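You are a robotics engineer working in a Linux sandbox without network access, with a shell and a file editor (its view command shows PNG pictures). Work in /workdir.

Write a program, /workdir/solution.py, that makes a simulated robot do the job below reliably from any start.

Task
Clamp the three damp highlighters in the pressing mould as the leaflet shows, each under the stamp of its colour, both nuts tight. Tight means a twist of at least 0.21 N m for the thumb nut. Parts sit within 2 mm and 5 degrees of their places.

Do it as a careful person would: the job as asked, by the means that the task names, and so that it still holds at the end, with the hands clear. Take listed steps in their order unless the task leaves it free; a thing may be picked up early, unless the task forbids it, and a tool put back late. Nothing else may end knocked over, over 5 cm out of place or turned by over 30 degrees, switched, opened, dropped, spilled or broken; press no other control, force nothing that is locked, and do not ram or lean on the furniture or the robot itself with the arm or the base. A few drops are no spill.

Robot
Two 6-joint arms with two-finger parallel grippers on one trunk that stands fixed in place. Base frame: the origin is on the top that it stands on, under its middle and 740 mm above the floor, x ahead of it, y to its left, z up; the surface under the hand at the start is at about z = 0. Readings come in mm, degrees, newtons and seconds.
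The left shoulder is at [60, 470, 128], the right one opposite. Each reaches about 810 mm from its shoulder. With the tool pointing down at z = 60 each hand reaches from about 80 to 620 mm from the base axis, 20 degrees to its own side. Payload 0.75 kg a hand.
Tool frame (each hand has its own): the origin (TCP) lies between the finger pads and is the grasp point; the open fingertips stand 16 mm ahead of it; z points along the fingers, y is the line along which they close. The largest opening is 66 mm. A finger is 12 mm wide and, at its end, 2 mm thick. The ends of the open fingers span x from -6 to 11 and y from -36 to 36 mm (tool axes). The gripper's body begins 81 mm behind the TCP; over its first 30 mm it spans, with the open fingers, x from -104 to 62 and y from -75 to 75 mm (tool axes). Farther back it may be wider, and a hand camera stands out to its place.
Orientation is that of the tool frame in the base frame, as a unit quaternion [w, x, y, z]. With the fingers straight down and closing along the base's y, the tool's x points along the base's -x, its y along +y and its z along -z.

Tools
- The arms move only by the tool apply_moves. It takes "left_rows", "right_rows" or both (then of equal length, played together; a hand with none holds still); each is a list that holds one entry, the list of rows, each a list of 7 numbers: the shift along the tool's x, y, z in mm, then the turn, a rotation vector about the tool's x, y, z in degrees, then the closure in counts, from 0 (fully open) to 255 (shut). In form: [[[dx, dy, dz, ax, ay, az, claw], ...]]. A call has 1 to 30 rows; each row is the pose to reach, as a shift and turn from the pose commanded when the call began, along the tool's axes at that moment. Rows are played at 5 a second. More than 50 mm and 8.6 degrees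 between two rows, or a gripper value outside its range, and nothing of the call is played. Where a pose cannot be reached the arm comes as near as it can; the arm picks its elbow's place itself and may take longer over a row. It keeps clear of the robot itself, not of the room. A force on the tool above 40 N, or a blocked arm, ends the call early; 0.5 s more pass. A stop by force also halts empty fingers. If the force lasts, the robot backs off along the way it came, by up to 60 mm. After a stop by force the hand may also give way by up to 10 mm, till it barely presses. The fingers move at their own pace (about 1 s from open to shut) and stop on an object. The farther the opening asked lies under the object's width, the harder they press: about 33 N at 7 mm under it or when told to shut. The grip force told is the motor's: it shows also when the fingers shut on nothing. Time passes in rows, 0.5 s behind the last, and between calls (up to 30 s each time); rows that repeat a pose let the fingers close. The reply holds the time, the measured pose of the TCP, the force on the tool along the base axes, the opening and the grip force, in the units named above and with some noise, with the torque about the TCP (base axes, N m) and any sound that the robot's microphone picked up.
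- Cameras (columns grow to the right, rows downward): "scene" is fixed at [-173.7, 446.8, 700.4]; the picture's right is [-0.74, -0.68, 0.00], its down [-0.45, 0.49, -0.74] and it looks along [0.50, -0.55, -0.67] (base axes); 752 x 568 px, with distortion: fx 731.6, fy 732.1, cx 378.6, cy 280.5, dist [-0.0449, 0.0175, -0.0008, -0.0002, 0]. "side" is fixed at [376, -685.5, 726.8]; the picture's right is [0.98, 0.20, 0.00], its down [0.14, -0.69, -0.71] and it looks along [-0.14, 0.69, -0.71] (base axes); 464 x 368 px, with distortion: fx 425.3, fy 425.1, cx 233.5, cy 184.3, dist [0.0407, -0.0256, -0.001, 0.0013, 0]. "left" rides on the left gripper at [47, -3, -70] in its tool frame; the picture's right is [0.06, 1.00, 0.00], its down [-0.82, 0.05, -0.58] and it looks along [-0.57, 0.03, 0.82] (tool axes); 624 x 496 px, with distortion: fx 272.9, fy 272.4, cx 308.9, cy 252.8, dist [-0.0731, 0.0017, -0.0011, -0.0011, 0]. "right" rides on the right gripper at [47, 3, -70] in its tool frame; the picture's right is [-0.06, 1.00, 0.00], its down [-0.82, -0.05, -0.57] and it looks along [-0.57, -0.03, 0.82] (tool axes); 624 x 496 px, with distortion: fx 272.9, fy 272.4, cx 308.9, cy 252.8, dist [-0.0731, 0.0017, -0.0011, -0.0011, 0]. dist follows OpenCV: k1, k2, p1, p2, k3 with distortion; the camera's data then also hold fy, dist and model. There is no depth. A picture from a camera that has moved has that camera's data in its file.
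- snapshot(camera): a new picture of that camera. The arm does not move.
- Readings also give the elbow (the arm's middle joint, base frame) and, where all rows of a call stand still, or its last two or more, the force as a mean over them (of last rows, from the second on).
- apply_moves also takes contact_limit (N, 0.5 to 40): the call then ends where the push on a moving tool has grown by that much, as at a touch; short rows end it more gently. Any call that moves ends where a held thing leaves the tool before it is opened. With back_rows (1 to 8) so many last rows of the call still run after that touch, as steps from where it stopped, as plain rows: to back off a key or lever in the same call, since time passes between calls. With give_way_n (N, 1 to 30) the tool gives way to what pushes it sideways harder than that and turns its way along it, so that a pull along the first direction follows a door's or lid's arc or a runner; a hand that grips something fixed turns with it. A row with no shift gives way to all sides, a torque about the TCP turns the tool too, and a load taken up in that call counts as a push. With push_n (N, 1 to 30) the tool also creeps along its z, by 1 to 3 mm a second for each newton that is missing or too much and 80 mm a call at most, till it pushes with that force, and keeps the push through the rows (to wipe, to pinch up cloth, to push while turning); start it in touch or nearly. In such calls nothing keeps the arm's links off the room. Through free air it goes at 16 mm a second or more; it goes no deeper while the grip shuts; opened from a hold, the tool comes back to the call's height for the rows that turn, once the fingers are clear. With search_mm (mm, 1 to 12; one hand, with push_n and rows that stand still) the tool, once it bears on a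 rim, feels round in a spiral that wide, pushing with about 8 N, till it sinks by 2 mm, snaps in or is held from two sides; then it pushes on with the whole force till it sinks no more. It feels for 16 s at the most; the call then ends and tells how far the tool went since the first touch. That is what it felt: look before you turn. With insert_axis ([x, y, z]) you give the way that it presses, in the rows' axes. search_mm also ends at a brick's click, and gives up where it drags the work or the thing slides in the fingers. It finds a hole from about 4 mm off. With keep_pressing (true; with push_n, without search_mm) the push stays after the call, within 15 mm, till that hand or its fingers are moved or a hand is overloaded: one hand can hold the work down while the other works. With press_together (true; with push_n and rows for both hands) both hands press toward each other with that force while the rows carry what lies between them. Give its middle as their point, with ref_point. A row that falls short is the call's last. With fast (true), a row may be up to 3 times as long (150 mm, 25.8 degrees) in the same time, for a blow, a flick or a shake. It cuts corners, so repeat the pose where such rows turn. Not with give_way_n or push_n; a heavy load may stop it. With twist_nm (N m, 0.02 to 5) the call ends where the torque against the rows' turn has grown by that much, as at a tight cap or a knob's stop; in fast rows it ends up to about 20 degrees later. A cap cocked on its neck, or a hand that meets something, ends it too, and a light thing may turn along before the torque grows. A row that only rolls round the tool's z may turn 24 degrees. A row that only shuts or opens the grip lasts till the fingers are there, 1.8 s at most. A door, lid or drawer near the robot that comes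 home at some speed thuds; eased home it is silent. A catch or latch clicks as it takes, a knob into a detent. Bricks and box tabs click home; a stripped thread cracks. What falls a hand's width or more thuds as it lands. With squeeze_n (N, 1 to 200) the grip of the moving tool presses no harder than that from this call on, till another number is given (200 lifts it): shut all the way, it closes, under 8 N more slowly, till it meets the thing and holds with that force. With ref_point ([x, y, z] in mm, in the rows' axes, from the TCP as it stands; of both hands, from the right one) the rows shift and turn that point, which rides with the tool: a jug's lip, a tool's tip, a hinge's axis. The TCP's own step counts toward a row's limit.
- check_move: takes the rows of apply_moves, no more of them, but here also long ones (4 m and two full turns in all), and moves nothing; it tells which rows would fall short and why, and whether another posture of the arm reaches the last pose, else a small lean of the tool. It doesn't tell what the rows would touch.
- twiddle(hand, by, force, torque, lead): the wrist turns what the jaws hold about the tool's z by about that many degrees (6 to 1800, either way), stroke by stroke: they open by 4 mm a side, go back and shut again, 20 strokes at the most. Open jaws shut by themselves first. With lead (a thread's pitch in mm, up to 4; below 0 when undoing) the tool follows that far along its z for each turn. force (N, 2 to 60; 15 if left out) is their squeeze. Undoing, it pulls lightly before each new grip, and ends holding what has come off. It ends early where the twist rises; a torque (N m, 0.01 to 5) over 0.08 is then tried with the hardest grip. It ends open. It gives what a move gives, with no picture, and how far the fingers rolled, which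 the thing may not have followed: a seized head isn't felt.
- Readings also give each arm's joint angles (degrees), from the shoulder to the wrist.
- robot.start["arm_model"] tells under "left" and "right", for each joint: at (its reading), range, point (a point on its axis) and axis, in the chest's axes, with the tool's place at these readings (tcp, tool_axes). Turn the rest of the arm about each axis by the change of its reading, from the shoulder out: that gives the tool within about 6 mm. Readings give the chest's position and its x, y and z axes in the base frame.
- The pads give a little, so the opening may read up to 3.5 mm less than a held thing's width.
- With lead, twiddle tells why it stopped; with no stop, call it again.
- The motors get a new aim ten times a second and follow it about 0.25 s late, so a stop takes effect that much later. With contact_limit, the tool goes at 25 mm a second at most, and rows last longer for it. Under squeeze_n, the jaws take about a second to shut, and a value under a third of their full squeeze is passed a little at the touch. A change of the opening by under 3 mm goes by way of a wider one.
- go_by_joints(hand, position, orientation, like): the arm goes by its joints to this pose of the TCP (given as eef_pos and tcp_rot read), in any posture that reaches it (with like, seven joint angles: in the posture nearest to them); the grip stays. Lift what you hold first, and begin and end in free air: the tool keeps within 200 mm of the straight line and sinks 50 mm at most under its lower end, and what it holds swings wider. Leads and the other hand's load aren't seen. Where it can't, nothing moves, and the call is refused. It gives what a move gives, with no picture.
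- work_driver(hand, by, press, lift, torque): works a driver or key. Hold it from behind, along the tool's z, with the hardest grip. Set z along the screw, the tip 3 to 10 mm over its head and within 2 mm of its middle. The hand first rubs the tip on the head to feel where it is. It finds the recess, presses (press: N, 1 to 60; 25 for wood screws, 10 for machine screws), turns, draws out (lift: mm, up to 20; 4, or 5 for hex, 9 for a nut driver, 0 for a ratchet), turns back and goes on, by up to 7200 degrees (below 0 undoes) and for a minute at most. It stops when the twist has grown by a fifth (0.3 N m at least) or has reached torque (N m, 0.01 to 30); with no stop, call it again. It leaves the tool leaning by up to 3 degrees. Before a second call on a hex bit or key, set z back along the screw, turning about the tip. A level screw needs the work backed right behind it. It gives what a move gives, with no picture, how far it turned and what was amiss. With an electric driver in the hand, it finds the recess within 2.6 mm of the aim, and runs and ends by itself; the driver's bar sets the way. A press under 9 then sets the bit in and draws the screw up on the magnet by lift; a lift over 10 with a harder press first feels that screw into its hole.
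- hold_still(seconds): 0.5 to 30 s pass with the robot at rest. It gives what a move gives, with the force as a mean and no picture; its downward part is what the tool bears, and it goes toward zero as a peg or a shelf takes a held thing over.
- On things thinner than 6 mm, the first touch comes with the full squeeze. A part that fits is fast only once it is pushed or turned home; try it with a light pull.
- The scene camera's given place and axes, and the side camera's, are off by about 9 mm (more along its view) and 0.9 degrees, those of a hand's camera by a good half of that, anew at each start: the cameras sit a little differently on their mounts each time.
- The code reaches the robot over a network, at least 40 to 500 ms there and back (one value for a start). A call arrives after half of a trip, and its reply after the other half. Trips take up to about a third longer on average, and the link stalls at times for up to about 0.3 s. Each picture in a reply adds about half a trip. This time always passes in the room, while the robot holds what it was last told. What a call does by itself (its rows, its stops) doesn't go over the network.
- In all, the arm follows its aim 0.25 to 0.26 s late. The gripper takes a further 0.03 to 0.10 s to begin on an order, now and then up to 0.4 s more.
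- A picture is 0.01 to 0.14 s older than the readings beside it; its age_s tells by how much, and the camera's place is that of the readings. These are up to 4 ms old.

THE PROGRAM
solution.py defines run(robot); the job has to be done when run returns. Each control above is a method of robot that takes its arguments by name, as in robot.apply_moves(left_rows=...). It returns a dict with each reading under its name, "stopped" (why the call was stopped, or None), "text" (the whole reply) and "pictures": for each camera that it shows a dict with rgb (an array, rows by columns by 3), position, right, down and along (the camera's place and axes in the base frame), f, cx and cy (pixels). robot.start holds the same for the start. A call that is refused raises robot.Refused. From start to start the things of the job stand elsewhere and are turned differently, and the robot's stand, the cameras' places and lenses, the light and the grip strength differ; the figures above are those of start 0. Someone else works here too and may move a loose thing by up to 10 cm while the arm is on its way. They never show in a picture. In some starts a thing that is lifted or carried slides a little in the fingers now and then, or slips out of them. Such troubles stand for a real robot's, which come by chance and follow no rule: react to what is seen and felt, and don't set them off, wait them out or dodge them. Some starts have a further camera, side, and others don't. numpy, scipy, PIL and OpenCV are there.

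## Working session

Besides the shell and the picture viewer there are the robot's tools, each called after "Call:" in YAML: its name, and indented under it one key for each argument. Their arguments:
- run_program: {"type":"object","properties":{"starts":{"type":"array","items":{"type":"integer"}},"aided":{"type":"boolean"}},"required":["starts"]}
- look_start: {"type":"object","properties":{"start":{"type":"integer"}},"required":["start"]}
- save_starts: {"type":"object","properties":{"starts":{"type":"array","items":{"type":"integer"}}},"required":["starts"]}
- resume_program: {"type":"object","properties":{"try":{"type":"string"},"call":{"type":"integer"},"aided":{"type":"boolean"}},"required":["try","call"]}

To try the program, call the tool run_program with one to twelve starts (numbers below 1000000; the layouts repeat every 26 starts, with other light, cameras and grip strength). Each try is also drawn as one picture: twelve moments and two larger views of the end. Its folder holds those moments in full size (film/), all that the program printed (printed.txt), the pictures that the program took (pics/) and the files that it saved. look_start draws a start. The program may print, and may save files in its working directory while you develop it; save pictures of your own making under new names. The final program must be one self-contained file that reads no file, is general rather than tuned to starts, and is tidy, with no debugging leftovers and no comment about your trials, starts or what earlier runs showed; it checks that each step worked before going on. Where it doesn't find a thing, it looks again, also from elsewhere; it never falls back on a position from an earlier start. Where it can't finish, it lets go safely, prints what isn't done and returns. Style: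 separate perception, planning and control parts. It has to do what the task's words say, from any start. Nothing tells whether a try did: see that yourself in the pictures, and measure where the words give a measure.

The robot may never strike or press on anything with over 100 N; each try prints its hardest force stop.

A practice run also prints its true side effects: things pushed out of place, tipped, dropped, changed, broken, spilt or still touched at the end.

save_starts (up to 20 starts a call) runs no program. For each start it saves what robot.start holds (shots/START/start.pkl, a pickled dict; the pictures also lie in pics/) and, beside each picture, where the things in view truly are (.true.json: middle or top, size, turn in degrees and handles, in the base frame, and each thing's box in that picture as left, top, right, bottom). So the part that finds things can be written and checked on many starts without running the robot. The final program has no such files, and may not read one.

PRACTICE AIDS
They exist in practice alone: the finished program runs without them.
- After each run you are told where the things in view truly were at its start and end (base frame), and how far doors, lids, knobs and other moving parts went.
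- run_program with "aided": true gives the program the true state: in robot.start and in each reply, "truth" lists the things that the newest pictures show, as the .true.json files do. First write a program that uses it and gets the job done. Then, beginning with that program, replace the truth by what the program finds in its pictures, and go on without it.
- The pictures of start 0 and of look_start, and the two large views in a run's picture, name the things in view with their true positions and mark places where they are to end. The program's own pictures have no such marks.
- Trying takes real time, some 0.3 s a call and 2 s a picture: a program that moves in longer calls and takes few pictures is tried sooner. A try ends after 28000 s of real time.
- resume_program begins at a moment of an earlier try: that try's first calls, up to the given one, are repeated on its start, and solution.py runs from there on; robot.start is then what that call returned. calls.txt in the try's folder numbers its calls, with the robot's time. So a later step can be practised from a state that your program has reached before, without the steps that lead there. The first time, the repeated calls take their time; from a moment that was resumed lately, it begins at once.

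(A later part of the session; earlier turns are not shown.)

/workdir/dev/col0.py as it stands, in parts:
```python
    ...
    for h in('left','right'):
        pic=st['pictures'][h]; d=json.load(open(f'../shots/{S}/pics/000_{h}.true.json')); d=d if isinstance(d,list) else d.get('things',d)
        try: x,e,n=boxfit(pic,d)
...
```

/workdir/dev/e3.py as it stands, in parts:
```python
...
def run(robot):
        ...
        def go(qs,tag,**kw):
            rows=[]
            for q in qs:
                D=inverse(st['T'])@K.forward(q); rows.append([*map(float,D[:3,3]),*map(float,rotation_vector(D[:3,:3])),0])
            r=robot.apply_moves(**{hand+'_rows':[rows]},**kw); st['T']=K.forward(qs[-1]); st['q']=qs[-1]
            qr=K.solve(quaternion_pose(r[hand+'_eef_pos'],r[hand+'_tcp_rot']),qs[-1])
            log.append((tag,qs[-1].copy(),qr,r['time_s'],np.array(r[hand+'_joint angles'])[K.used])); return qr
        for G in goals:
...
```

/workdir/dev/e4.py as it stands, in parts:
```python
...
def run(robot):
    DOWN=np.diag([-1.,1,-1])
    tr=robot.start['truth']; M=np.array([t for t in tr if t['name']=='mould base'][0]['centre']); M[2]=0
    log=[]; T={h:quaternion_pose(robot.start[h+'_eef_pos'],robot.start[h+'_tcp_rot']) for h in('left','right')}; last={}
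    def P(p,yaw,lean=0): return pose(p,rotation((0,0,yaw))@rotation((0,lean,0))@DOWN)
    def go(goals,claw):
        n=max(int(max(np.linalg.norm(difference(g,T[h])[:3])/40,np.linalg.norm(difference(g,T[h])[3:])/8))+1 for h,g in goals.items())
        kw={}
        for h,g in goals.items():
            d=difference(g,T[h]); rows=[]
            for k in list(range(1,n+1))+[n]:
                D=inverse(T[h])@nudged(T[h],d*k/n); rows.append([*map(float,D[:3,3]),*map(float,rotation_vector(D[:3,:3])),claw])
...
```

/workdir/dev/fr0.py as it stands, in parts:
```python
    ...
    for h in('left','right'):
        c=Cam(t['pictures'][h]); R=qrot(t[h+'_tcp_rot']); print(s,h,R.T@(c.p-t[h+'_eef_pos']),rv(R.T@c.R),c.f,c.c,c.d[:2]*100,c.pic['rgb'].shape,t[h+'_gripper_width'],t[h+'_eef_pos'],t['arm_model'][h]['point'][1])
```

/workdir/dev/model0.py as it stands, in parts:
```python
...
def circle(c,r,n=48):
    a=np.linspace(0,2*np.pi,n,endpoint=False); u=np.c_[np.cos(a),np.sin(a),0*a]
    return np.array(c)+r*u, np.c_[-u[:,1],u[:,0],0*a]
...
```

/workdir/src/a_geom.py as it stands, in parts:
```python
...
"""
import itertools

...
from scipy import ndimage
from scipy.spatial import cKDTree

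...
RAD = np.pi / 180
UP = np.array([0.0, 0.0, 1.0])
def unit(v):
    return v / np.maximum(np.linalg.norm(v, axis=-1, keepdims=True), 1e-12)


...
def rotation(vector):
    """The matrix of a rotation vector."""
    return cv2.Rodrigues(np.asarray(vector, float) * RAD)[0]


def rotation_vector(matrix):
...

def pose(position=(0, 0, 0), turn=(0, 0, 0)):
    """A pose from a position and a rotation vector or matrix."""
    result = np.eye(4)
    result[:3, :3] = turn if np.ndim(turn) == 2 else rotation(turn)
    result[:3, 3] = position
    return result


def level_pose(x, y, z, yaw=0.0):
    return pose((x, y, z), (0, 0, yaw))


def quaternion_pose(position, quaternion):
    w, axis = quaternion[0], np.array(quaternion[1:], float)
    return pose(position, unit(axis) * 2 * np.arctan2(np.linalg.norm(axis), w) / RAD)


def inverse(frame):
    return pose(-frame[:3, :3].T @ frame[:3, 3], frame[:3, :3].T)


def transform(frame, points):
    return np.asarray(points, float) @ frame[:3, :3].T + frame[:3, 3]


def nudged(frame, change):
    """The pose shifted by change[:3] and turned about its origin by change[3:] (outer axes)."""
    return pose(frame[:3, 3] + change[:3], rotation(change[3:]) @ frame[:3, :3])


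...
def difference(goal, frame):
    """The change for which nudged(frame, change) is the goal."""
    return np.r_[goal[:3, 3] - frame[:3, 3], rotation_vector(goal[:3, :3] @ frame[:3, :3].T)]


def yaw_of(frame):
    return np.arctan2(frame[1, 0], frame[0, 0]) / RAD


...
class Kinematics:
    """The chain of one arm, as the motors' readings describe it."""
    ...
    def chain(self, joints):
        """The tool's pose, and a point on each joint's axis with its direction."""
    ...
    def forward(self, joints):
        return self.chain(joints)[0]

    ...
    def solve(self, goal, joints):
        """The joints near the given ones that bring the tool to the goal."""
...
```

View /workdir/pics/t1.png

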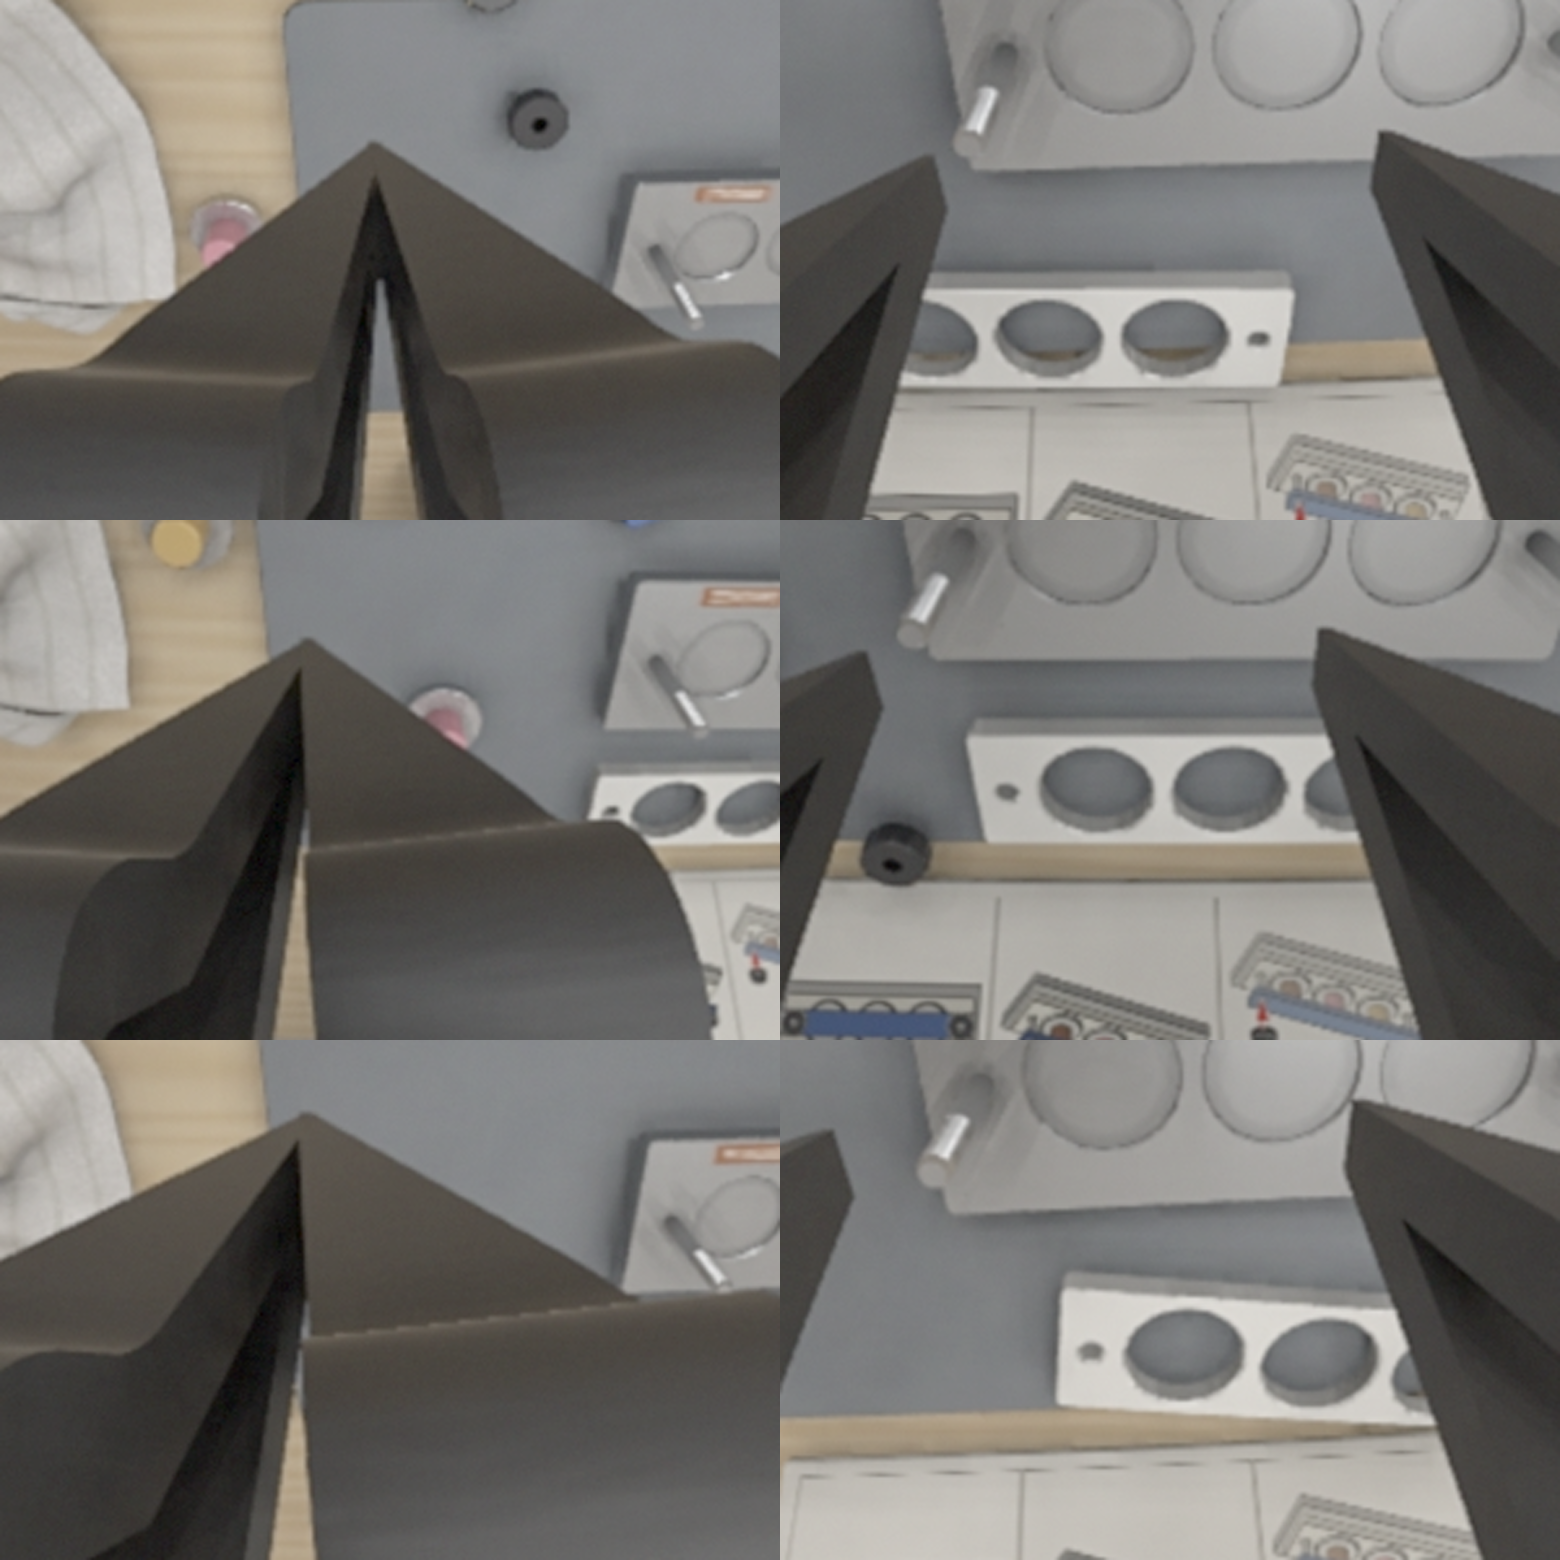

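```bash
cd /workdir && cat > src/b_shapes.py <<'EOF'

# --------------------------------------------------------------------------------------
# What the things look like
# --------------------------------------------------------------------------------------


def ramp(values, zero, one):
    return np.clip((values - zero) / (one - zero), 0, 1)


def hue(colours):
    """Red over green and green over blue, as logarithms; the grey board has (0, 0)."""
    logs = np.log(colours + 0.04)
    return logs[..., 0] - logs[..., 1], logs[..., 1] - logs[..., 2]


def tint(red, yellow, tolerance):
    def likeness(colours):
        first, second = hue(colours)
        away = np.hypot(1.3 * (first - red), second - yellow)
        return ramp(away, 1.4 * tolerance, 0.6 * tolerance) * ramp(colours.max(-1), 0.3, 0.5)
    return likeness


def greyness(colours):
    return ramp(np.hypot(*hue(colours)), 0.22, 0.12)


def whiteness(colours):
    return greyness(colours) * ramp(colours[..., 2], 1.25, 1.7)


def darkness(colours):
    return ramp(colours.max(-1), 0.85, 0.5)


def blueness(colours):
    return ramp(sum(hue(colours)), -0.18, -0.4) * ramp(colours[..., 2], 0.4, 0.7)


@dataclass(frozen=True, eq=False)
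class Material:
    """likeness tells it from afar; contrast mixes r, g, b so that it is higher inside."""
    likeness: object
    contrast: tuple
    profile: str = "step"


GREY = Material(greyness, (-1.5, 0, 1.5))
WHITE = Material(whiteness, (0, 0, 1))
BLACK = Material(darkness, (-0.6, -0.6, -0.6))
BLUE = Material(blueness, (-1.4, 0, 1.4))
METAL = Material(None, (0.4, 0.4, 0.4), "any step")
GROOVE = Material(None, (0.4, 0.4, 0.4), "line")
TINTS = {"gold": Material(tint(0.25, 0.60, 0.17), (1, 0, -1)),
         "rose": Material(tint(0.42, -0.06, 0.24), (1.2, -1.2, 0)),
         "bronze": Material(tint(0.48, 0.41, 0.20), (1.9, -2.1, 0.2))}


@dataclass(frozen=True)
class Area:
    """A rectangle with rounded corners in a thing's own x, y."""
    half_x: float
    half_y: float
    corner: float = 0.0
    x: float = 0.0
    y: float = 0.0

    def distance(self, points):
        """Negative inside."""
        along = np.abs(points[..., 0] - self.x) - self.half_x + self.corner
        across = np.abs(points[..., 1] - self.y) - self.half_y + self.corner
        return (np.hypot(np.maximum(along, 0), np.maximum(across, 0))
                + np.minimum(np.maximum(along, across), 0) - self.corner)

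    def outline(self, spacing):
        """Points round it and the outward directions there; corners are left out."""
        if self.corner == self.half_x == self.half_y:
            angles = np.linspace(0, 2 * np.pi, max(16, int(6.3 * self.corner / spacing)), False)
            outward = np.c_[np.cos(angles), np.sin(angles)]
            return self.corner * outward + (self.x, self.y), outward
        points, outward = [], []
        half = np.array([self.half_x, self.half_y])
        for normal in np.array([(1, 0), (0, 1), (-1, 0), (0, -1)]):
            along = normal[::-1]
            length = abs(half @ along) - self.corner - 2
            for step in np.linspace(-length, length, max(3, int(2 * length / spacing))):
                points.append(half * normal + step * along + (self.x, self.y))
                outward.append(normal)
        return np.array(points), np.array(outward, float)


def disc(radius, x=0.0):
    return Area(radius, radius, radius, x)


@dataclass
class Edge:
    """Points of an edge; side says on which side of the thing it shows (near, far, both)."""
    points: np.ndarray
    tangents: np.ndarray
    outward: np.ndarray
    material: Material
    side: str = "both"


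def rim(area, z, material, side="both", spacing=3.0, hole=False):
    points, outward = area.outline(spacing)
    outward = np.c_[outward, np.zeros(len(points))] * (-1 if hole else 1)
    return Edge(np.c_[points, np.full(len(points), z)], np.cross(UP, outward), outward,
                material, side)


def silhouette(area, low, high, material, spacing=3.0):
    return [rim(area, high, material, "far", spacing), rim(area, low, material, "near", spacing)]


def straight(start, end, outward, count, material):
    start, end = np.array(start, float), np.array(end, float)
    return Edge(np.linspace(start, end, count), np.tile(unit(end - start), (count, 1)),
                np.tile(np.array(outward, float), (count, 1)), material)


@dataclass
class Patch:
    """The band between two distances from an area's outline, where a material is (or is not)."""
    area: Area
    z: float
    material: Material
    weight: float = 1.0
    band: tuple = (-1e3, -1.5)


@dataclass
class Shape:
    """A kind of thing. Its frame lies in the middle of its underside, x along its length."""
    footprint: Area
    height: float
    edges: list
    patches: list
    solids: list
    period: float = 0.0   # the turn after which it looks the same; 0 for round things


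BOARD_TOP = 8.0
MOULD_TOP = 16.4
POCKET_FLOOR = 14.0
STUD_TOP = 76.0
STUDS = (-87.0, 87.0)
POCKETS = {"gold": -52.0, "rose": 0.0, "bronze": 52.0}


def board_shape():
    area = Area(280, 140, 14)
    return Shape(area, BOARD_TOP, silhouette(area, 0, BOARD_TOP, GREY, 9.0),
                 [Patch(area, BOARD_TOP, GREY, 1, (-45, 0)), Patch(area, 0, GREY, -1, (0, 35))],
                 [], 180)


def mould_shape():
    area = Area(105, 42)
    edges, patches = [rim(area, MOULD_TOP, METAL, "far", 6.0)], []
    for colour, x in POCKETS.items():
        label = Area(21, 5, 0, x, -35)
        edges += [rim(label, MOULD_TOP, TINTS[colour]),
                  rim(disc(22.4, x), MOULD_TOP, GROOVE, spacing=5.0, hole=True)]
        patches += [Patch(label, MOULD_TOP, TINTS[colour], 1 / 3, (-1e3, 0)),
                    Patch(label, MOULD_TOP, TINTS[colour], -1 / 3, (4, 10))]
    solids = [(area, 0, MOULD_TOP)] + [(disc(4, x), MOULD_TOP, STUD_TOP) for x in STUDS]
    return Shape(area, STUD_TOP, edges, patches, solids, 360)


def pan_shape(colour):
    area, powder, material = disc(22), disc(21.25), TINTS[colour]
    return Shape(area, 8, [rim(powder, 8, material, spacing=2.0)],
                 [Patch(powder, 8, material), Patch(powder, 8, material, -1, (3, 9))],
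                 [(area, 0, 8)])


def stamp_shape(colour):
    area, knob, material = disc(21), disc(10), TINTS[colour]
    return Shape(area, 32, silhouette(knob, 8, 32, material, 1.5) + silhouette(area, 0, 8, METAL),
                 [Patch(knob, 32, material, 0.5), Patch(knob, 20, material, 0.5),
                  Patch(knob, 20, material, -1, (7, 14))],
                 [(area, 0, 8), (knob, 8, 32)])


def plate_shape():
    area, wells = Area(99, 28), [disc(22.87, x) for x in POCKETS.values()]
    holes = wells + [disc(4.87, x) for x in STUDS]
    edges = [rim(area, 12, WHITE, "far", 4.0)]
    edges += [rim(hole, 12, WHITE, "far", hole=True) for hole in holes]
    patches = [Patch(area, 12, WHITE, 0.5, (-6, -1)), Patch(area, 12, WHITE, -0.4, (5, 14))]
    for well in wells:
        patches += [Patch(well, 12, WHITE, 0.5 / 3, (1, 5)),
                    Patch(well, 12, WHITE, -0.6 / 3, (-1e3, -6))]
    return Shape(area, 12, edges, patches, [(area, 0, 12)], 180)


def bar_shape():
    area = Area(99, 13)
    edges = silhouette(area, 0, 10, BLUE, 4.0)
    edges += [rim(disc(4.5, x), 10, BLUE, "far", hole=True) for x in STUDS]
    patches = [Patch(area, 10, BLUE), Patch(area, 5, BLUE, -0.7, (6, 14))]
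    patches += [Patch(disc(8, x), 5, BLUE, -0.3, (-1e3, 0)) for x in (-112, 112)]
    return Shape(area, 10, edges, patches, [(area, 0, 10)], 180)


def nut_shape():
    area = disc(14.6)
    return Shape(area, 17, silhouette(area, 0, 17, BLACK, 1.5),
                 [Patch(area, 17, BLACK, 0.5), Patch(area, 8, BLACK, 0.5),
                  Patch(area, 8, BLACK, -1, (7, 14))],
                 [(area, 0, 17)])


FINGER = dict(near=6.0, far=-6.0, thick=2.0, outer_x=0.27, outer_y=0.40, inner_x=-0.27, inner_y=0.0)


def finger_shape(side):
    """A finger in the tool's axes, with its pad at y = 0."""
    f = FINGER

    def outer(back):
        return f["near"] + f["outer_x"] * back, side * (f["thick"] + f["outer_y"] * back), 16 - back

    def inner(back):
        return f["far"] + f["inner_x"] * back, side * f["inner_y"] * back, 16 - back

    edges = [straight(outer(2), outer(32), (1, 0, 1), 24, BLACK),
             straight(inner(3), inner(45), (0, -side, 0), 24, BLACK),
             straight((f["near"] - 2, 0, 16), (f["far"] + 2, 0, 16), (0, -side, 0), 8, BLACK)]
    return Shape(Area(6, 1), 0, edges, [], [])
EOF
cat > src/c_vision.py <<'EOF'

# --------------------------------------------------------------------------------------
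# Perception: pictures, edges and fitting
# --------------------------------------------------------------------------------------


class Frame:
    """A pose that is estimated, with how far off it may be."""

    def __init__(self, frame, spread=(1, 1, 1, 1, 1, 1)):
        self.pose, self.spread = frame, np.array(spread, float)

    def adjust(self, change):
        self.pose = nudged(self.pose, change)


class Thing(Frame):
    """Its pose is in the base frame, or in the tool frame of its holder."""

    def __init__(self, name, shape, frame=None, holder=None):
        super().__init__(frame)
        self.name, self.shape, self.holder = name, shape, holder

    def place(self, picture):
        return picture.tool() @ self.pose if self.holder else self.pose


class ArmError:
    """How the true tool pose differs from the one read: joint zeros, sag and the foot's place."""

    def __init__(self, kinematics):
        self.kinematics = kinematics
        self.spread = np.array([2, 2.5, 2.5, 2.5, 2.5, 2.5, 0.5, 0.5, 1.5, 1.5, 1.5])
        self.values = np.zeros(11)

    def adjust(self, change):
        self.values = self.values + change

    def joint_map(self, joints):
        tool, points, _ = self.kinematics.chain(joints)
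        levers = np.linalg.norm(tool[:2, 3] - points[1:3, :2], axis=1) / 400
        return np.c_[np.eye(6), np.eye(6)[:, 1:3] * (levers - 1)]

    def corrected(self, read, joints):
        """The true tool pose, and how it changes with this error's values."""
        mapping = self.joint_map(joints)
        true, jacobian = self.kinematics.jacobian(joints + mapping @ self.values[:8])
        tool = pose(self.values[8:]) @ true @ inverse(self.kinematics.forward(joints)) @ read
        return tool, np.c_[jacobian @ mapping, np.eye(6)[:, :3]]


class Eye:
    """A hand's camera with all that is estimated about it and about its arm."""

    def __init__(self, start, hand):
        shot = start["pictures"][hand]
        self.hand, self.kinematics = hand, Kinematics(start, hand)
        self.error = ArmError(self.kinematics)
        axes = np.array([shot["right"], shot["down"], shot["along"]], float).T
        camera = pose(shot["position"], rotation(rotation_vector(axes)))
        self.mount = Frame(inverse(read_pose(start, hand)) @ camera, (5, 5, 5, 2, 2, 2))
        self.grey = self.commonest_grey(shot["rgb"])

    @staticmethod
    def commonest_grey(rgb):
        colours = rgb[:len(rgb) * 2 // 5:3, ::3].reshape(-1, 3).astype(float)
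        plain = colours[(np.hypot(*hue(colours)) < 0.16) & (colours.max(1) > 20)]
        return np.median(plain if len(plain) else colours, axis=0)


def read_pose(reply, hand):
    return quaternion_pose(reply[hand + "_eef_pos"], reply[hand + "_tcp_rot"])


def read_joints(reply, hand, kinematics):
    return np.array(reply[hand + "_joint angles"], float)[kinematics.used]


class Picture:
    """A hand camera's picture with the readings that belong to it."""

    def __init__(self, eye, shot, reply):
        self.eye, self.rgb, self.grey = eye, np.asarray(shot["rgb"]), eye.grey
        self.focal = np.array([shot["f"], shot.get("fy", shot["f"])], float)
        self.centre = np.array([shot["cx"], shot["cy"]], float)
        self.distortion = np.array(shot.get("dist", np.zeros(5)), float)
        self.read = read_pose(reply, eye.hand)
        self.joints = read_joints(reply, eye.hand, eye.kinematics)
        self.opening = reply[eye.hand + "_gripper_width"]
        self.slack = Frame(np.eye(4), (0.5, 0.5, 0.5, 0.12, 0.12, 0.12))
        self.fingers = [Thing("finger", finger_shape(side), pose((0, side * self.opening / 2, 0)),
                              eye.hand) for side in (-1, 1)]
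        self.refresh()

    def refresh(self):
        """Takes over the newest estimates."""
        tool, self.arm_jacobian = self.eye.error.corrected(self.read, self.joints)
        self.true_tool = nudged(tool, difference(self.slack.pose, np.eye(4)))
        self.camera = self.true_tool @ self.eye.mount.pose

    def tool(self):
        return self.true_tool

    def project(self, points):
        """The pixels of points in the base frame, and which of them lie in the picture."""
        local = (points - self.camera[:3, 3]) @ self.camera[:3, :3]
        depth = np.maximum(local[..., 2], 1e-3)
        x, y = local[..., 0] / depth, local[..., 1] / depth
        square = np.minimum(x * x + y * y, 4.0)
        k1, k2, p1, p2, k3 = self.distortion
        gain = 1 + square * (k1 + square * (k2 + square * k3))
        pixels = np.stack([x * gain + 2 * p1 * x * y + p2 * (square + 2 * x * x),
                           y * gain + 2 * p2 * x * y + p1 * (square + 2 * y * y)], -1)
        pixels = pixels * self.focal + self.centre
        limit = np.array(self.rgb.shape[1::-1]) - 4
        return pixels, (square < 3.2) & (pixels > 3).all(-1) & (pixels < limit).all(-1)

    def colours(self, pixels):
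        """The colours at a 2D array of pixels, as multiples of the board's grey."""
        sampled = cv2.remap(self.rgb.astype(np.float32), pixels.astype(np.float32), None,
                            cv2.INTER_LINEAR, borderMode=cv2.BORDER_REPLICATE)
        return sampled / self.grey.astype(np.float32)

    def behind_fingers(self, points, margin):
        return np.zeros(points.shape[:-1], bool)

    def hidden(self, points, others, margin):
        """Which points have a finger or one of the other things in front of them."""
        result = self.behind_fingers(points, margin)
        for other in others:
            to_local = inverse(other.place(self))
            eye, local = transform(to_local, self.camera[:3, 3]), transform(to_local, points)
            for area, low, high in other.shape.solids:
                below = np.flatnonzero((local[:, 2] < high - 1) & ~result)
                if len(below) and eye[2] > high:
                    start = np.maximum(local[below, 2:], low)
                    levels = start + (high - start) * np.linspace(0, 1, 2 + int(high - low) // 5)
                    share = (levels - local[below, 2:]) / (eye[2] - local[below, 2:])
                    passed = local[below, None] + share[..., None] * (eye - local[below, None])
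                    result[below] = area.distance(passed).min(1) < margin
        return result


@dataclass
class Sighting:
    """A thing's edge points in one picture, and how far each lies from the edge that was seen."""
    picture: Picture
    thing: Thing
    points: np.ndarray
    gradients: np.ndarray
    errors: np.ndarray
    telling: np.ndarray

    def jacobians(self):
        """How the errors change with each of the estimates."""
        def about(frame):
            return np.c_[self.gradients, np.cross(self.points - frame[:3, 3], self.gradients) * RAD]

        picture, tool = self.picture, self.picture.tool()
        tool_axes = np.kron(np.eye(2), tool[:3, :3])
        result = {picture.eye.mount: -about(picture.camera) @ tool_axes}
        if self.thing.holder:
            result[self.thing] = about(self.thing.place(picture)) @ tool_axes
        else:
            result[self.thing] = about(self.thing.pose)
            result[picture.slack] = -about(tool)
            result[picture.eye.error] = -about(tool) @ picture.arm_jacobian
        return result


def edge_offsets(picture, pixels, normals, material, reach):
    """How far along each normal the edge is seen; infinite where there is none."""
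    coarse = reach > 4.5
    step = max(0.4, reach / 25)
    offsets = step * np.arange(-int(reach / step) - 8, int(reach / step) + 9)
    line = pixels[:, None] + offsets[:, None] * normals[:, None]
    across = (normals[:, ::-1] * (0.8, -0.8))[:, None]
    colours = picture.colours(np.concatenate([line - across, line, line + across]))
    colours = colours.reshape(3, len(pixels), -1, 3).mean(0)
    profile = material.likeness(colours) if coarse else colours @ np.array(material.contrast)
    blur = max(0.9 / step, 2.0)
    if material.profile == "line":
        strength = np.abs(ndimage.gaussian_filter1d(profile, blur, order=2)) * 2 / step ** 2
    else:
        strength = -ndimage.gaussian_filter1d(profile, blur, order=1) / step
    if material.profile == "any step":
        strength = np.abs(strength)
    before, middle, after = strength[:, :-2], strength[:, 1:-1], strength[:, 2:]
    peaks = (middle > before) & (middle >= after) & (np.abs(offsets[1:-1]) <= reach)
    peaks &= middle > (0.13 / (blur * step) if coarse else 0.025)
    best = (peaks * middle * np.exp(-(offsets[1:-1] / reach) ** 2)).argmax(1)
    rows = np.arange(len(best)), best
    bend = np.minimum(before[rows] - 2 * middle[rows] + after[rows], -1e-9)
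    found = offsets[best + 1] + step * (before[rows] - after[rows]) / (2 * bend)
    return np.where(peaks[rows], found, np.inf)


def sight(picture, thing, others, reach):
    """Looks for a thing's edges within so many pixels of where its pose puts them."""
    place, eye = thing.place(picture), picture.camera[:3, 3]
    edges = [edge for edge in thing.shape.edges if edge.material.likeness or reach <= 4.5]
    points = transform(place, np.vstack([edge.points for edge in edges]))
    tangents = np.vstack([edge.tangents for edge in edges]) @ place[:3, :3].T
    outward = np.vstack([edge.outward for edge in edges]) @ place[:3, :3].T
    owner = np.repeat(np.arange(len(edges)), [len(edge.points) for edge in edges])
    sides = np.array([edge.side for edge in edges])[owner]
    facing = (unit(eye - points) * outward).sum(1)
    pixels, shown = picture.project(points)
    shown &= np.where(sides == "far", facing < 0, np.where(sides == "near", facing > 0, True))
    if thing not in picture.fingers:
        shown[shown] = ~picture.hidden(points[shown], others, 1.5)
    points, tangents, outward, owner, pixels = (
        array[shown] for array in (points, tangents, outward, owner, pixels))
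    sideways = unit(np.cross(tangents, points - eye))
    sideways *= np.sign((sideways * outward).sum(1))[:, None]
    normals = unit(picture.project(points + 0.1 * tangents)[0] - pixels)[:, ::-1] * (1, -1)
    scale = ((picture.project(points + 0.1 * sideways)[0] - pixels) * normals).sum(1) / 0.1
    normals *= np.sign(scale)[:, None]
    offsets = np.full(len(points), np.inf)
    for material in {edge.material for edge in edges}:
        chosen = np.array([edge.material is material for edge in edges])[owner]
        if chosen.any():
            offsets[chosen] = edge_offsets(picture, pixels[chosen], normals[chosen], material, reach)
    telling = np.array([edge.material.likeness is not None for edge in edges])[owner]
    return Sighting(picture, thing, points, sideways * np.abs(scale)[:, None], -offsets, telling)


class Estimate:
    """A Gaussian belief about some unknowns, which sightings improve."""

    def __init__(self, unknowns):
        self.unknowns = list(unknowns)
        self.covariance = np.diag(np.concatenate([item.spread for item in unknowns]) ** 2)

    def columns(self, passing=()):
        unknowns = self.unknowns + list(passing)
        ends = np.cumsum([len(item.spread) for item in unknowns])
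        return {item: slice(end - len(item.spread), end) for item, end in zip(unknowns, ends)}

    def loosen(self, unknown, spread):
        span = self.columns()[unknown]
        self.covariance[span, span] += np.diag(np.square(spread))

    def fit(self, look, reaches, passing=()):
        """Fits to look(reach) at shrinking reaches; passing unknowns are forgotten afterwards.

        Returns by how many standard deviations the result departs from the belief before."""
        columns, kept = self.columns(passing), len(self.covariance)
        prior = np.linalg.inv(block_diag(self.covariance, *[np.diag(item.spread ** 2)
                                                            for item in passing]))
        total, information = np.zeros(len(prior)), prior
        for reach in reaches:
            rows, errors = [np.zeros((0, len(prior)))], [np.zeros(0)]
            for sighting in look(reach):
                seen = np.isfinite(sighting.errors)
                rows.append(np.zeros((seen.sum(), len(prior))))
                errors.append(sighting.errors[seen])
                for item, jacobian in sighting.jacobians().items():
                    if item in columns:
                        rows[-1][:, columns[item]] = jacobian[seen]
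            rows, errors, step = np.vstack(rows), np.concatenate(errors), np.zeros(len(prior))
            for scale in np.maximum(reach * np.array([0.8, 0.5, 0.3, 0.2, 0.15]), 0.45):
                weights = (1 + ((errors + rows @ step) / scale) ** 2 / 2) ** -2 / (1.5 * scale) ** 2
                information = prior + rows.T @ (rows * weights[:, None])
                step = -np.linalg.solve(information, prior @ total + rows.T @ (weights * errors))
            total += step
            for item, span in columns.items():
                item.adjust(step[span])
        self.covariance = np.linalg.inv(information)[:kept, :kept]
        return float(np.sqrt(total @ prior @ total))


def support(sightings):
    """The share of the telling edge points that lie on a seen edge, and their number."""
    errors = np.concatenate([sighting.errors[sighting.telling] for sighting in sightings])
    return float((np.abs(errors) < 1.2).sum() / max(len(errors), 1)), len(errors)


def candidates(shape, pictures, window, ground, cell=2.0, count=4):
    """The likeliest level poses of a shape, best first, found on a map seen from above."""
    xs, ys = np.arange(window[0], window[1], cell), np.arange(window[2], window[3], cell)
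    grid = np.stack(np.meshgrid(xs, ys, indexing="ij"), -1)
    floor, layers = ground(grid), {}
    for key in {(patch.material, patch.z) for patch in shape.patches}:
        points = np.dstack([grid, floor + key[1]])
        likeness, weight = np.zeros(floor.shape), np.zeros(floor.shape)
        for picture in pictures:
            pixels, shown = picture.project(points)
            shown &= ~picture.behind_fingers(points, 1.5)
            steepness = shown * unit(picture.camera[:3, 3] - points)[..., 2] ** 4
            likeness += steepness * key[0].likeness(picture.colours(pixels))
            weight += steepness
        layers[key] = np.float32(likeness / (weight + 1e-6)), np.float32(weight > 0.02)
    span = int((np.hypot(shape.footprint.half_x, shape.footprint.half_y) + 36) / cell)
    offsets = np.stack(np.meshgrid(*[np.arange(-span, span + 1) * cell] * 2, indexing="ij"), -1)
    best, best_yaw = np.full(floor.shape, -9.0), np.zeros(floor.shape)
    for yaw in np.arange(0, shape.period or 1, 5):
        local, score = offsets @ rotation((0, 0, yaw))[:2, :2], 0.0
        kernels = dict.fromkeys(layers, 0.0)
        for patch in shape.patches:
            away = patch.area.distance(local)
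            inside = (away > patch.band[0]) & (away <= patch.band[1])
            kernels[patch.material, patch.z] += inside * patch.weight / inside.sum()
        for key, (likeness, shown) in layers.items():
            image = shown * (likeness - 0.4)
            score += cv2.filter2D(image, -1, np.float32(kernels[key]),
                                  borderType=cv2.BORDER_CONSTANT)
        best_yaw[score > best] = yaw
        best = np.maximum(best, score)
    found = []
    for _ in range(count):
        index = np.unravel_index(best.argmax(), best.shape)
        found.append((best[index], level_pose(*grid[index], floor[index], best_yaw[index])))
        best[np.linalg.norm(grid - grid[index], axis=-1) < 25] = -9
    return found
EOF
sed -i 's/^import itertools$/import itertools\nfrom dataclasses import dataclass/; s/^from scipy.spatial import cKDTree/from scipy.linalg import block_diag\nfrom scipy.spatial import cKDTree/' src/a_geom.py
cat > dev/lib.py <<'EOF'
import glob,pickle,time,sys,json,os
for _f in sorted(glob.glob('/workdir/src/*.py')): exec(compile(open(_f).read(),_f,'exec'))
from PIL import Image
np.set_printoptions(suppress=True,precision=2,linewidth=220)
def overlay(pic,things,others=(),sc=1.0,reach=3,gamma=True):
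    im=np.clip(pic.rgb/pic.grey*95,0,255).astype(np.uint8)
    im=cv2.resize(im,None,fx=sc,fy=sc,interpolation=cv2.INTER_CUBIC)
    for t in things:
        if t.pose is None: continue
        s=sight(pic,t,[o for o in others if o is not t and o.pose is not None],reach)
        for u,e in zip(pic.project(s.points)[0],s.errors):
            cv2.circle(im,tuple(np.round(((u+.5)*sc-.5)*16).astype(int)),14,(0,255,0) if abs(e)<1.2 else (255,255,0) if np.isfinite(e) else (255,0,0),-1,cv2.LINE_AA,4)
    return im
def sheet(ims,cols,name='t1'):
    h=max(i.shape[0] for i in ims); w=max(i.shape[1] for i in ims)
    W=np.zeros((h*((len(ims)+cols-1)//cols),w*cols,3),np.uint8)
    for j,i in enumerate(ims): W[j//cols*h:j//cols*h+i.shape[0],j%cols*w:j%cols*w+i.shape[1]]=i
    Image.fromarray(W).save(f'/workdir/pics/{name}.png')
SURV=(1,2,6,13,15,21,23,24)
def survey(S):
    d=pickle.load(open(f'/workdir/runs/007_start{S}/survey.pkl','rb')); st=d['start']
    eyes={h:Eye(st,h) for h in('left','right')}
    pics=[Picture(eyes[h],st['pictures'][h],st) for h in('right','left')]+[Picture(eyes[l['hand']],l['pic'],l['read']) for l in d['log']]
    return st,eyes,pics
EOF
cat > dev/p1.py <<'EOF'
from lib import *
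ims=[]
for S in SURV[:4]:
    st,eyes,pics=survey(S); t0=time.time()
    board=Thing('board',board_shape()); 
    c=candidates(board.shape,pics[:6],(-40,640,-520,440),lambda g:0*g[...,0],cell=8,count=1)
    board.pose=c[0][1]; print(S,c[0][0],board.pose[:3,3],yaw_of(board.pose),time.time()-t0,[e.grey for e in eyes.values()])
    ims+=[overlay(p,[board]+p.fingers,sc=.7) for p in pics[:4]]
sheet(ims,4)
EOF
cd dev && python3 p1.py
```

```text
1 0.5519697666168213 [360.  -8.   0.] 90.0 0.3414647579193115 [array([74., 74., 74.]), array([92., 94., 97.])]
2 0.4305383861064911 [360. -64.   0.] 95.0 0.52783203125 [array([90., 86., 83.]), array([96., 94., 93.])]
6 0.6610392332077026 [296.  -8.   0.] 90.0 0.3639664649963379 [array([90., 89., 89.]), array([72., 74., 76.])]
13 0.6146014928817749 [320.  -8.   0.] 90.0 0.5680608749389648 [array([79., 80., 80.]), array([82., 84., 86.])]
```

View /workdir/pics/t1.png

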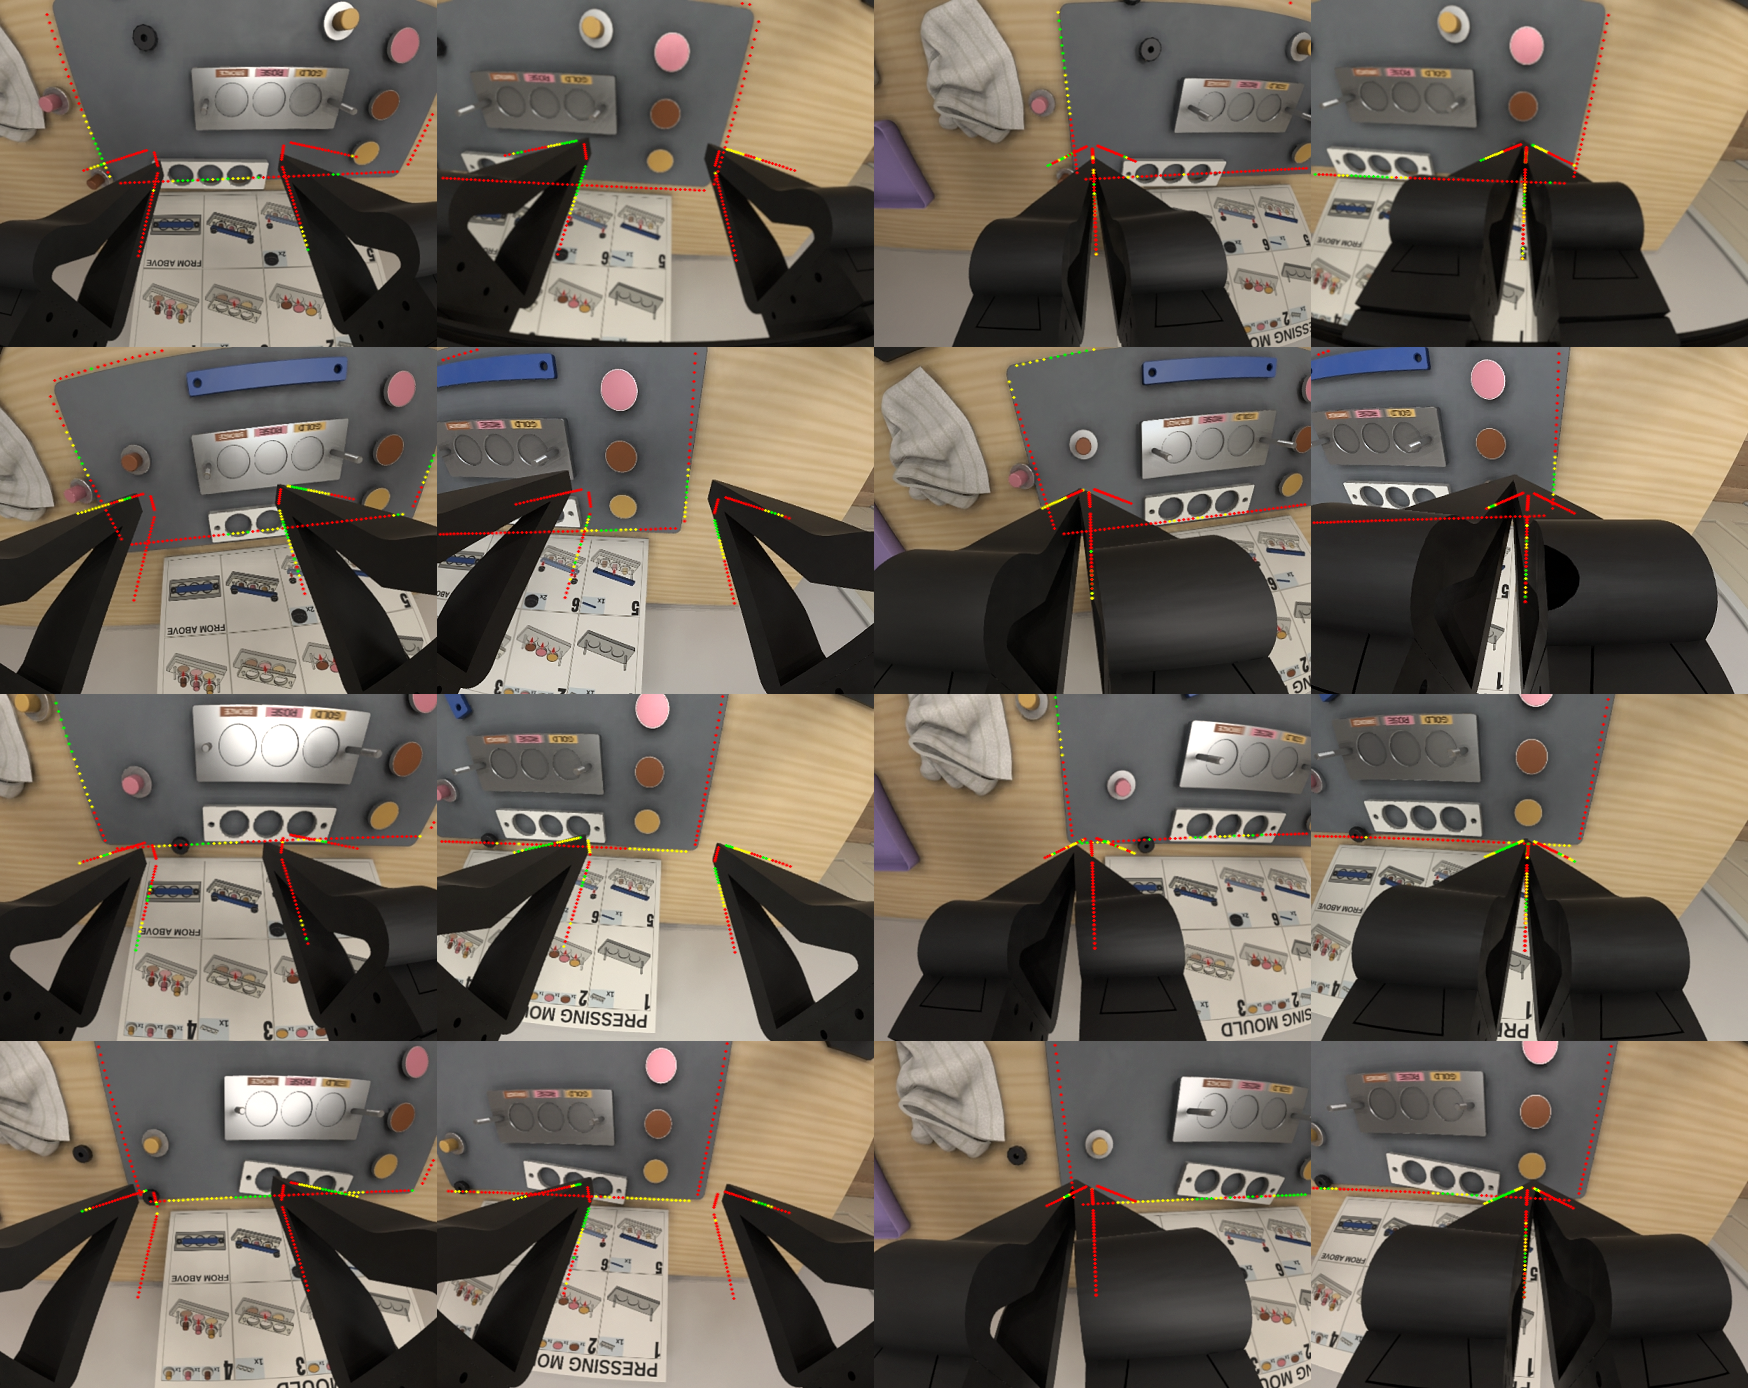

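```bash
cd /workdir/dev && cat > p2.py <<'EOF'
from lib import *
def fmask(pic):
    if not hasattr(pic,'fm'):
        d=(cv2.GaussianBlur(pic.rgb,(0,0),1)/pic.grey).max(-1)<0.62
        d=ndimage.binary_opening(d,iterations=2); l,n=ndimage.label(d); keep=np.unique(l[400:]); 
        m=np.isin(l,keep[keep>0]); m[:180]=0
        if pic.opening<5: m=np.maximum.accumulate(m,0)
        pic.fm=ndimage.binary_dilation(m,iterations=5)
    return pic.fm
def bf(self,points,margin):
    u=self.project(points)[0]; return fmask(self)[np.clip(u[...,1],0,495).astype(int),np.clip(u[...,0],0,623).astype(int)]
Picture.behind_fingers=bf
def calib(S,verbose=True):
    st,eyes,pics=survey(S); t0=time.time()
    board=Thing('board',board_shape()); mould=Thing('mould',mould_shape())
    board.pose=candidates(board.shape,pics[:6],(-40,640,-520,440),lambda g:0*g[...,0],cell=8,count=1)[0][1]
    board.spread=np.array([30,30,.01,.01,.01,5]); mould.spread=np.array([10,10,.3,.05,.05,3]); mould.pose=np.eye(4)
    est=Estimate([board,mould]+[u for e in eyes.values() for u in(e.error,e.mount)])
    def looker(ps,ths):
        def look(reach):
            for p in ps:
                p.refresh()
                for t in ths: yield sight(p,t,[o for o in ths if o is not t],reach)
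        return look
    C=est.covariance.copy()
    z=est.fit(looker(pics[:6],[board]),[40,25,14,8,4],[p.slack for p in pics[:6]])
    for p in pics: p.refresh()
    c=candidates(mould.shape,pics[:4],(100,500,-250,200),lambda g:0*g[...,0]+8,count=2); mould.pose=c[0][1]
    est.covariance=C.copy()
    z=est.fit(looker(pics[:6],[board,mould]),[10,6,4,3],[p.slack for p in pics[:6]])
    est.covariance=C.copy()
    for p in pics[6:]:
        p.refresh()
    z=est.fit(looker(pics,[board,mould]),[16,10,6,4,3,2],[p.slack for p in pics])
    for p in pics: p.refresh()
    if verbose:
      print(S,'t',round(time.time()-t0,1),'cand',c[0][0],c[1][0],'board',board.pose[:3,3],yaw_of(board.pose).round(2),'mould',mould.pose[:3,3],yaw_of(mould.pose).round(2))
      for h,e in eyes.items(): print('  ',h,e.error.values,e.mount.pose[:3,3])
      print('   slack',np.sqrt(np.mean([difference(p.slack.pose,np.eye(4))**2 for p in pics],0)),'supp',np.array([[support([sight(p,t,[],2)])[0] for p in pics] for t in(board,mould)]).tolist().__repr__()[:0],np.array([support([sight(p,mould,[],2)])[0] for p in pics]))
    return st,eyes,pics,board,mould,est
if __name__=='__main__':
    ims=[]
    for S in SURV:
        st,eyes,pics,board,mould,est=calib(S)
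        ims+=[overlay(p,[board,mould],sc=.9) for p in (pics[7],pics[-1])]
    sheet(ims[:12],3)
EOF
python3 p2.py
```

```text
1 t 9.8 cand 0.49486619234085083 0.28577345609664917 board [349.79 -10.48  -0.  ] 89.86 mould [344.52 -10.41   8.1 ] -90.21
   left [-0.19 -0.17 -0.21  0.94  0.35  0.19  0.06  0.05  0.06  0.41  0.5 ] [ 53.59  -0.43 -79.84]
   right [-0.52 -0.34  0.05  0.96  0.58 -1.37  0.03 -0.32  0.13 -0.34  0.58] [ 59.51   0.82 -75.22]
   slack [0.26 0.21 0.22 0.05 0.05 0.05] supp  [1.   1.   0.99 0.94 1.   1.   1.   1.   1.   1.   1.   1.   0.94 1.  ]
2 t 8.2 cand 0.386229932308197 0.2309672087430954 board [347.25 -59.99   0.  ] 89.42 mould [341.77 -60.17   7.92] -90.57
   left [ 0.06 -0.76  1.    1.19 -0.99 -1.25  0.38 -0.08 -0.09  1.26  0.  ] [ 40.26   4.05 -69.56]
   right [-1.89 -0.29 -0.19  4.38  2.54  1.95 -0.06 -0.17  0.06 -1.36 -0.31] [ 44.2    7.05 -66.53]
   slack [0.19 0.18 0.16 0.06 0.04 0.06] supp  [1.   0.98 1.   0.97 1.   0.9  0.99 1.   0.97 1.   1.   1.   1.   0.88]
6 t 8.8 cand 0.43596887588500977 0.274863600730896 board [302.84 -12.05   0.  ] 89.67 mould [297.65 -12.1    7.95] -90.36
   left [ 0.6  -0.14 -0.26 -0.65 -1.5  -0.09 -0.    0.02  0.05 -0.86 -0.39] [ 49.81  -1.02 -71.28]
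   right [ 0.11 -0.47  0.52 -1.46 -0.71 -1.05  0.1  -0.32  0.07  0.79  0.64] [ 55.14   9.78 -75.78]
   slack [0.19 0.25 0.21 0.05 0.04 0.06] supp  [1.   0.98 0.93 0.98 1.   1.   0.99 1.   0.99 0.   1.   1.   1.   1.  ]
13 t 7.0 cand 0.48009783029556274 0.2894758880138397 board [296.7   -9.26  -0.  ] 89.84 mould [291.53  -9.44   8.05] -90.19
   left [-1.03 -1.03  0.55  3.59  0.32 -0.53  0.23 -0.01  0.01  1.37 -0.34] [ 46.61  -4.8  -68.95]
   right [-1.29 -0.39  0.42  3.52  1.1  -0.84 -0.02  0.03  0.01 -1.43  0.  ] [ 44.78   8.09 -67.63]
   slack [0.19 0.25 0.26 0.07 0.06 0.04] supp  [1.   1.   0.96 0.97 1.   0.99 1.   1.   1.   1.   1.   1.   1.   1.  ]
15 t 6.7 cand 0.4894466996192932 0.28885337710380554 board [351.36 -61.06   0.  ] 89.84 mould [346.03 -61.08   7.98] -90.17
   left [ 1.23  0.17 -0.22 -3.31 -0.05  0.96  0.05 -0.13  0.06 -3.21 -0.35] [ 50.33   1.01 -63.53]
   right [ 1.5   0.16 -0.24 -5.12 -0.04  2.35 -0.2  -0.16 -0.05  3.02  0.68] [ 49.94   9.27 -75.07]
   slack [0.31 0.18 0.16 0.05 0.06 0.05] supp  [1.   0.97 1.   0.94 1.   1.   0.97 1.   0.94 0.   1.   0.98 1.   1.  ]
21 t 7.1 cand 0.45816725492477417 0.27638718485832214 board [297.8  -59.32  -0.  ] 89.61 mould [292.73 -59.49   8.05] -90.41
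   left [-0.6  -0.67  1.1   2.26 -0.23  0.88  0.36 -0.03  0.    0.34  0.08] [ 50.86  -2.93 -67.65]
   right [-1.41 -0.11  0.33  3.11  1.03 -1.22 -0.01  0.07  0.02 -0.45  0.79] [ 47.32   2.91 -72.15]
   slack [0.23 0.27 0.35 0.09 0.06 0.07] supp  [1.   0.99 1.   0.93 1.   0.98 0.97 1.   0.98 1.   1.   1.   0.92 0.98]
23 t 6.8 cand 0.50832599401474 0.29155778884887695 board [353.12  -9.78   0.  ] 89.59 mould [347.67  -9.84   7.99] -90.45
   left [ 0.93  0.16 -0.41 -2.17 -0.85 -0.34  0.27 -0.06 -0.14 -0.56  0.13] [ 43.75  -5.38 -73.53]
   right [-0.7  -0.38 -0.05  1.05  0.22 -0.54 -0.2  -0.32  0.04  0.56 -0.45] [ 45.43   6.93 -59.24]
   slack [0.22 0.26 0.29 0.08 0.07 0.08] supp  [1.   1.   0.94 0.99 1.   0.89 0.99 1.   0.93 0.84 1.   0.93 1.  ]
24 t 7.7 cand 0.46895790100097656 0.2898593544960022 board [297.42  -9.95   0.  ] 89.92 mould [292.33  -9.79   7.95] -90.13
   left [ 0.56  0.04 -0.46 -1.13  1.04  0.44  0.08  0.    0.   -0.78 -0.31] [ 47.51  -4.16 -70.53]
   right [ 0.56  0.01 -0.2  -1.49  0.91  0.72  0.03 -0.33  0.08  0.92 -0.67] [ 50.28  -2.65 -60.98]
   slack [0.25 0.19 0.26 0.04 0.05 0.04] supp  [0.98 1.   0.9  0.98 1.   1.   0.94 1.   0.92 1.   1.   1.   0.98 1.  ]
```

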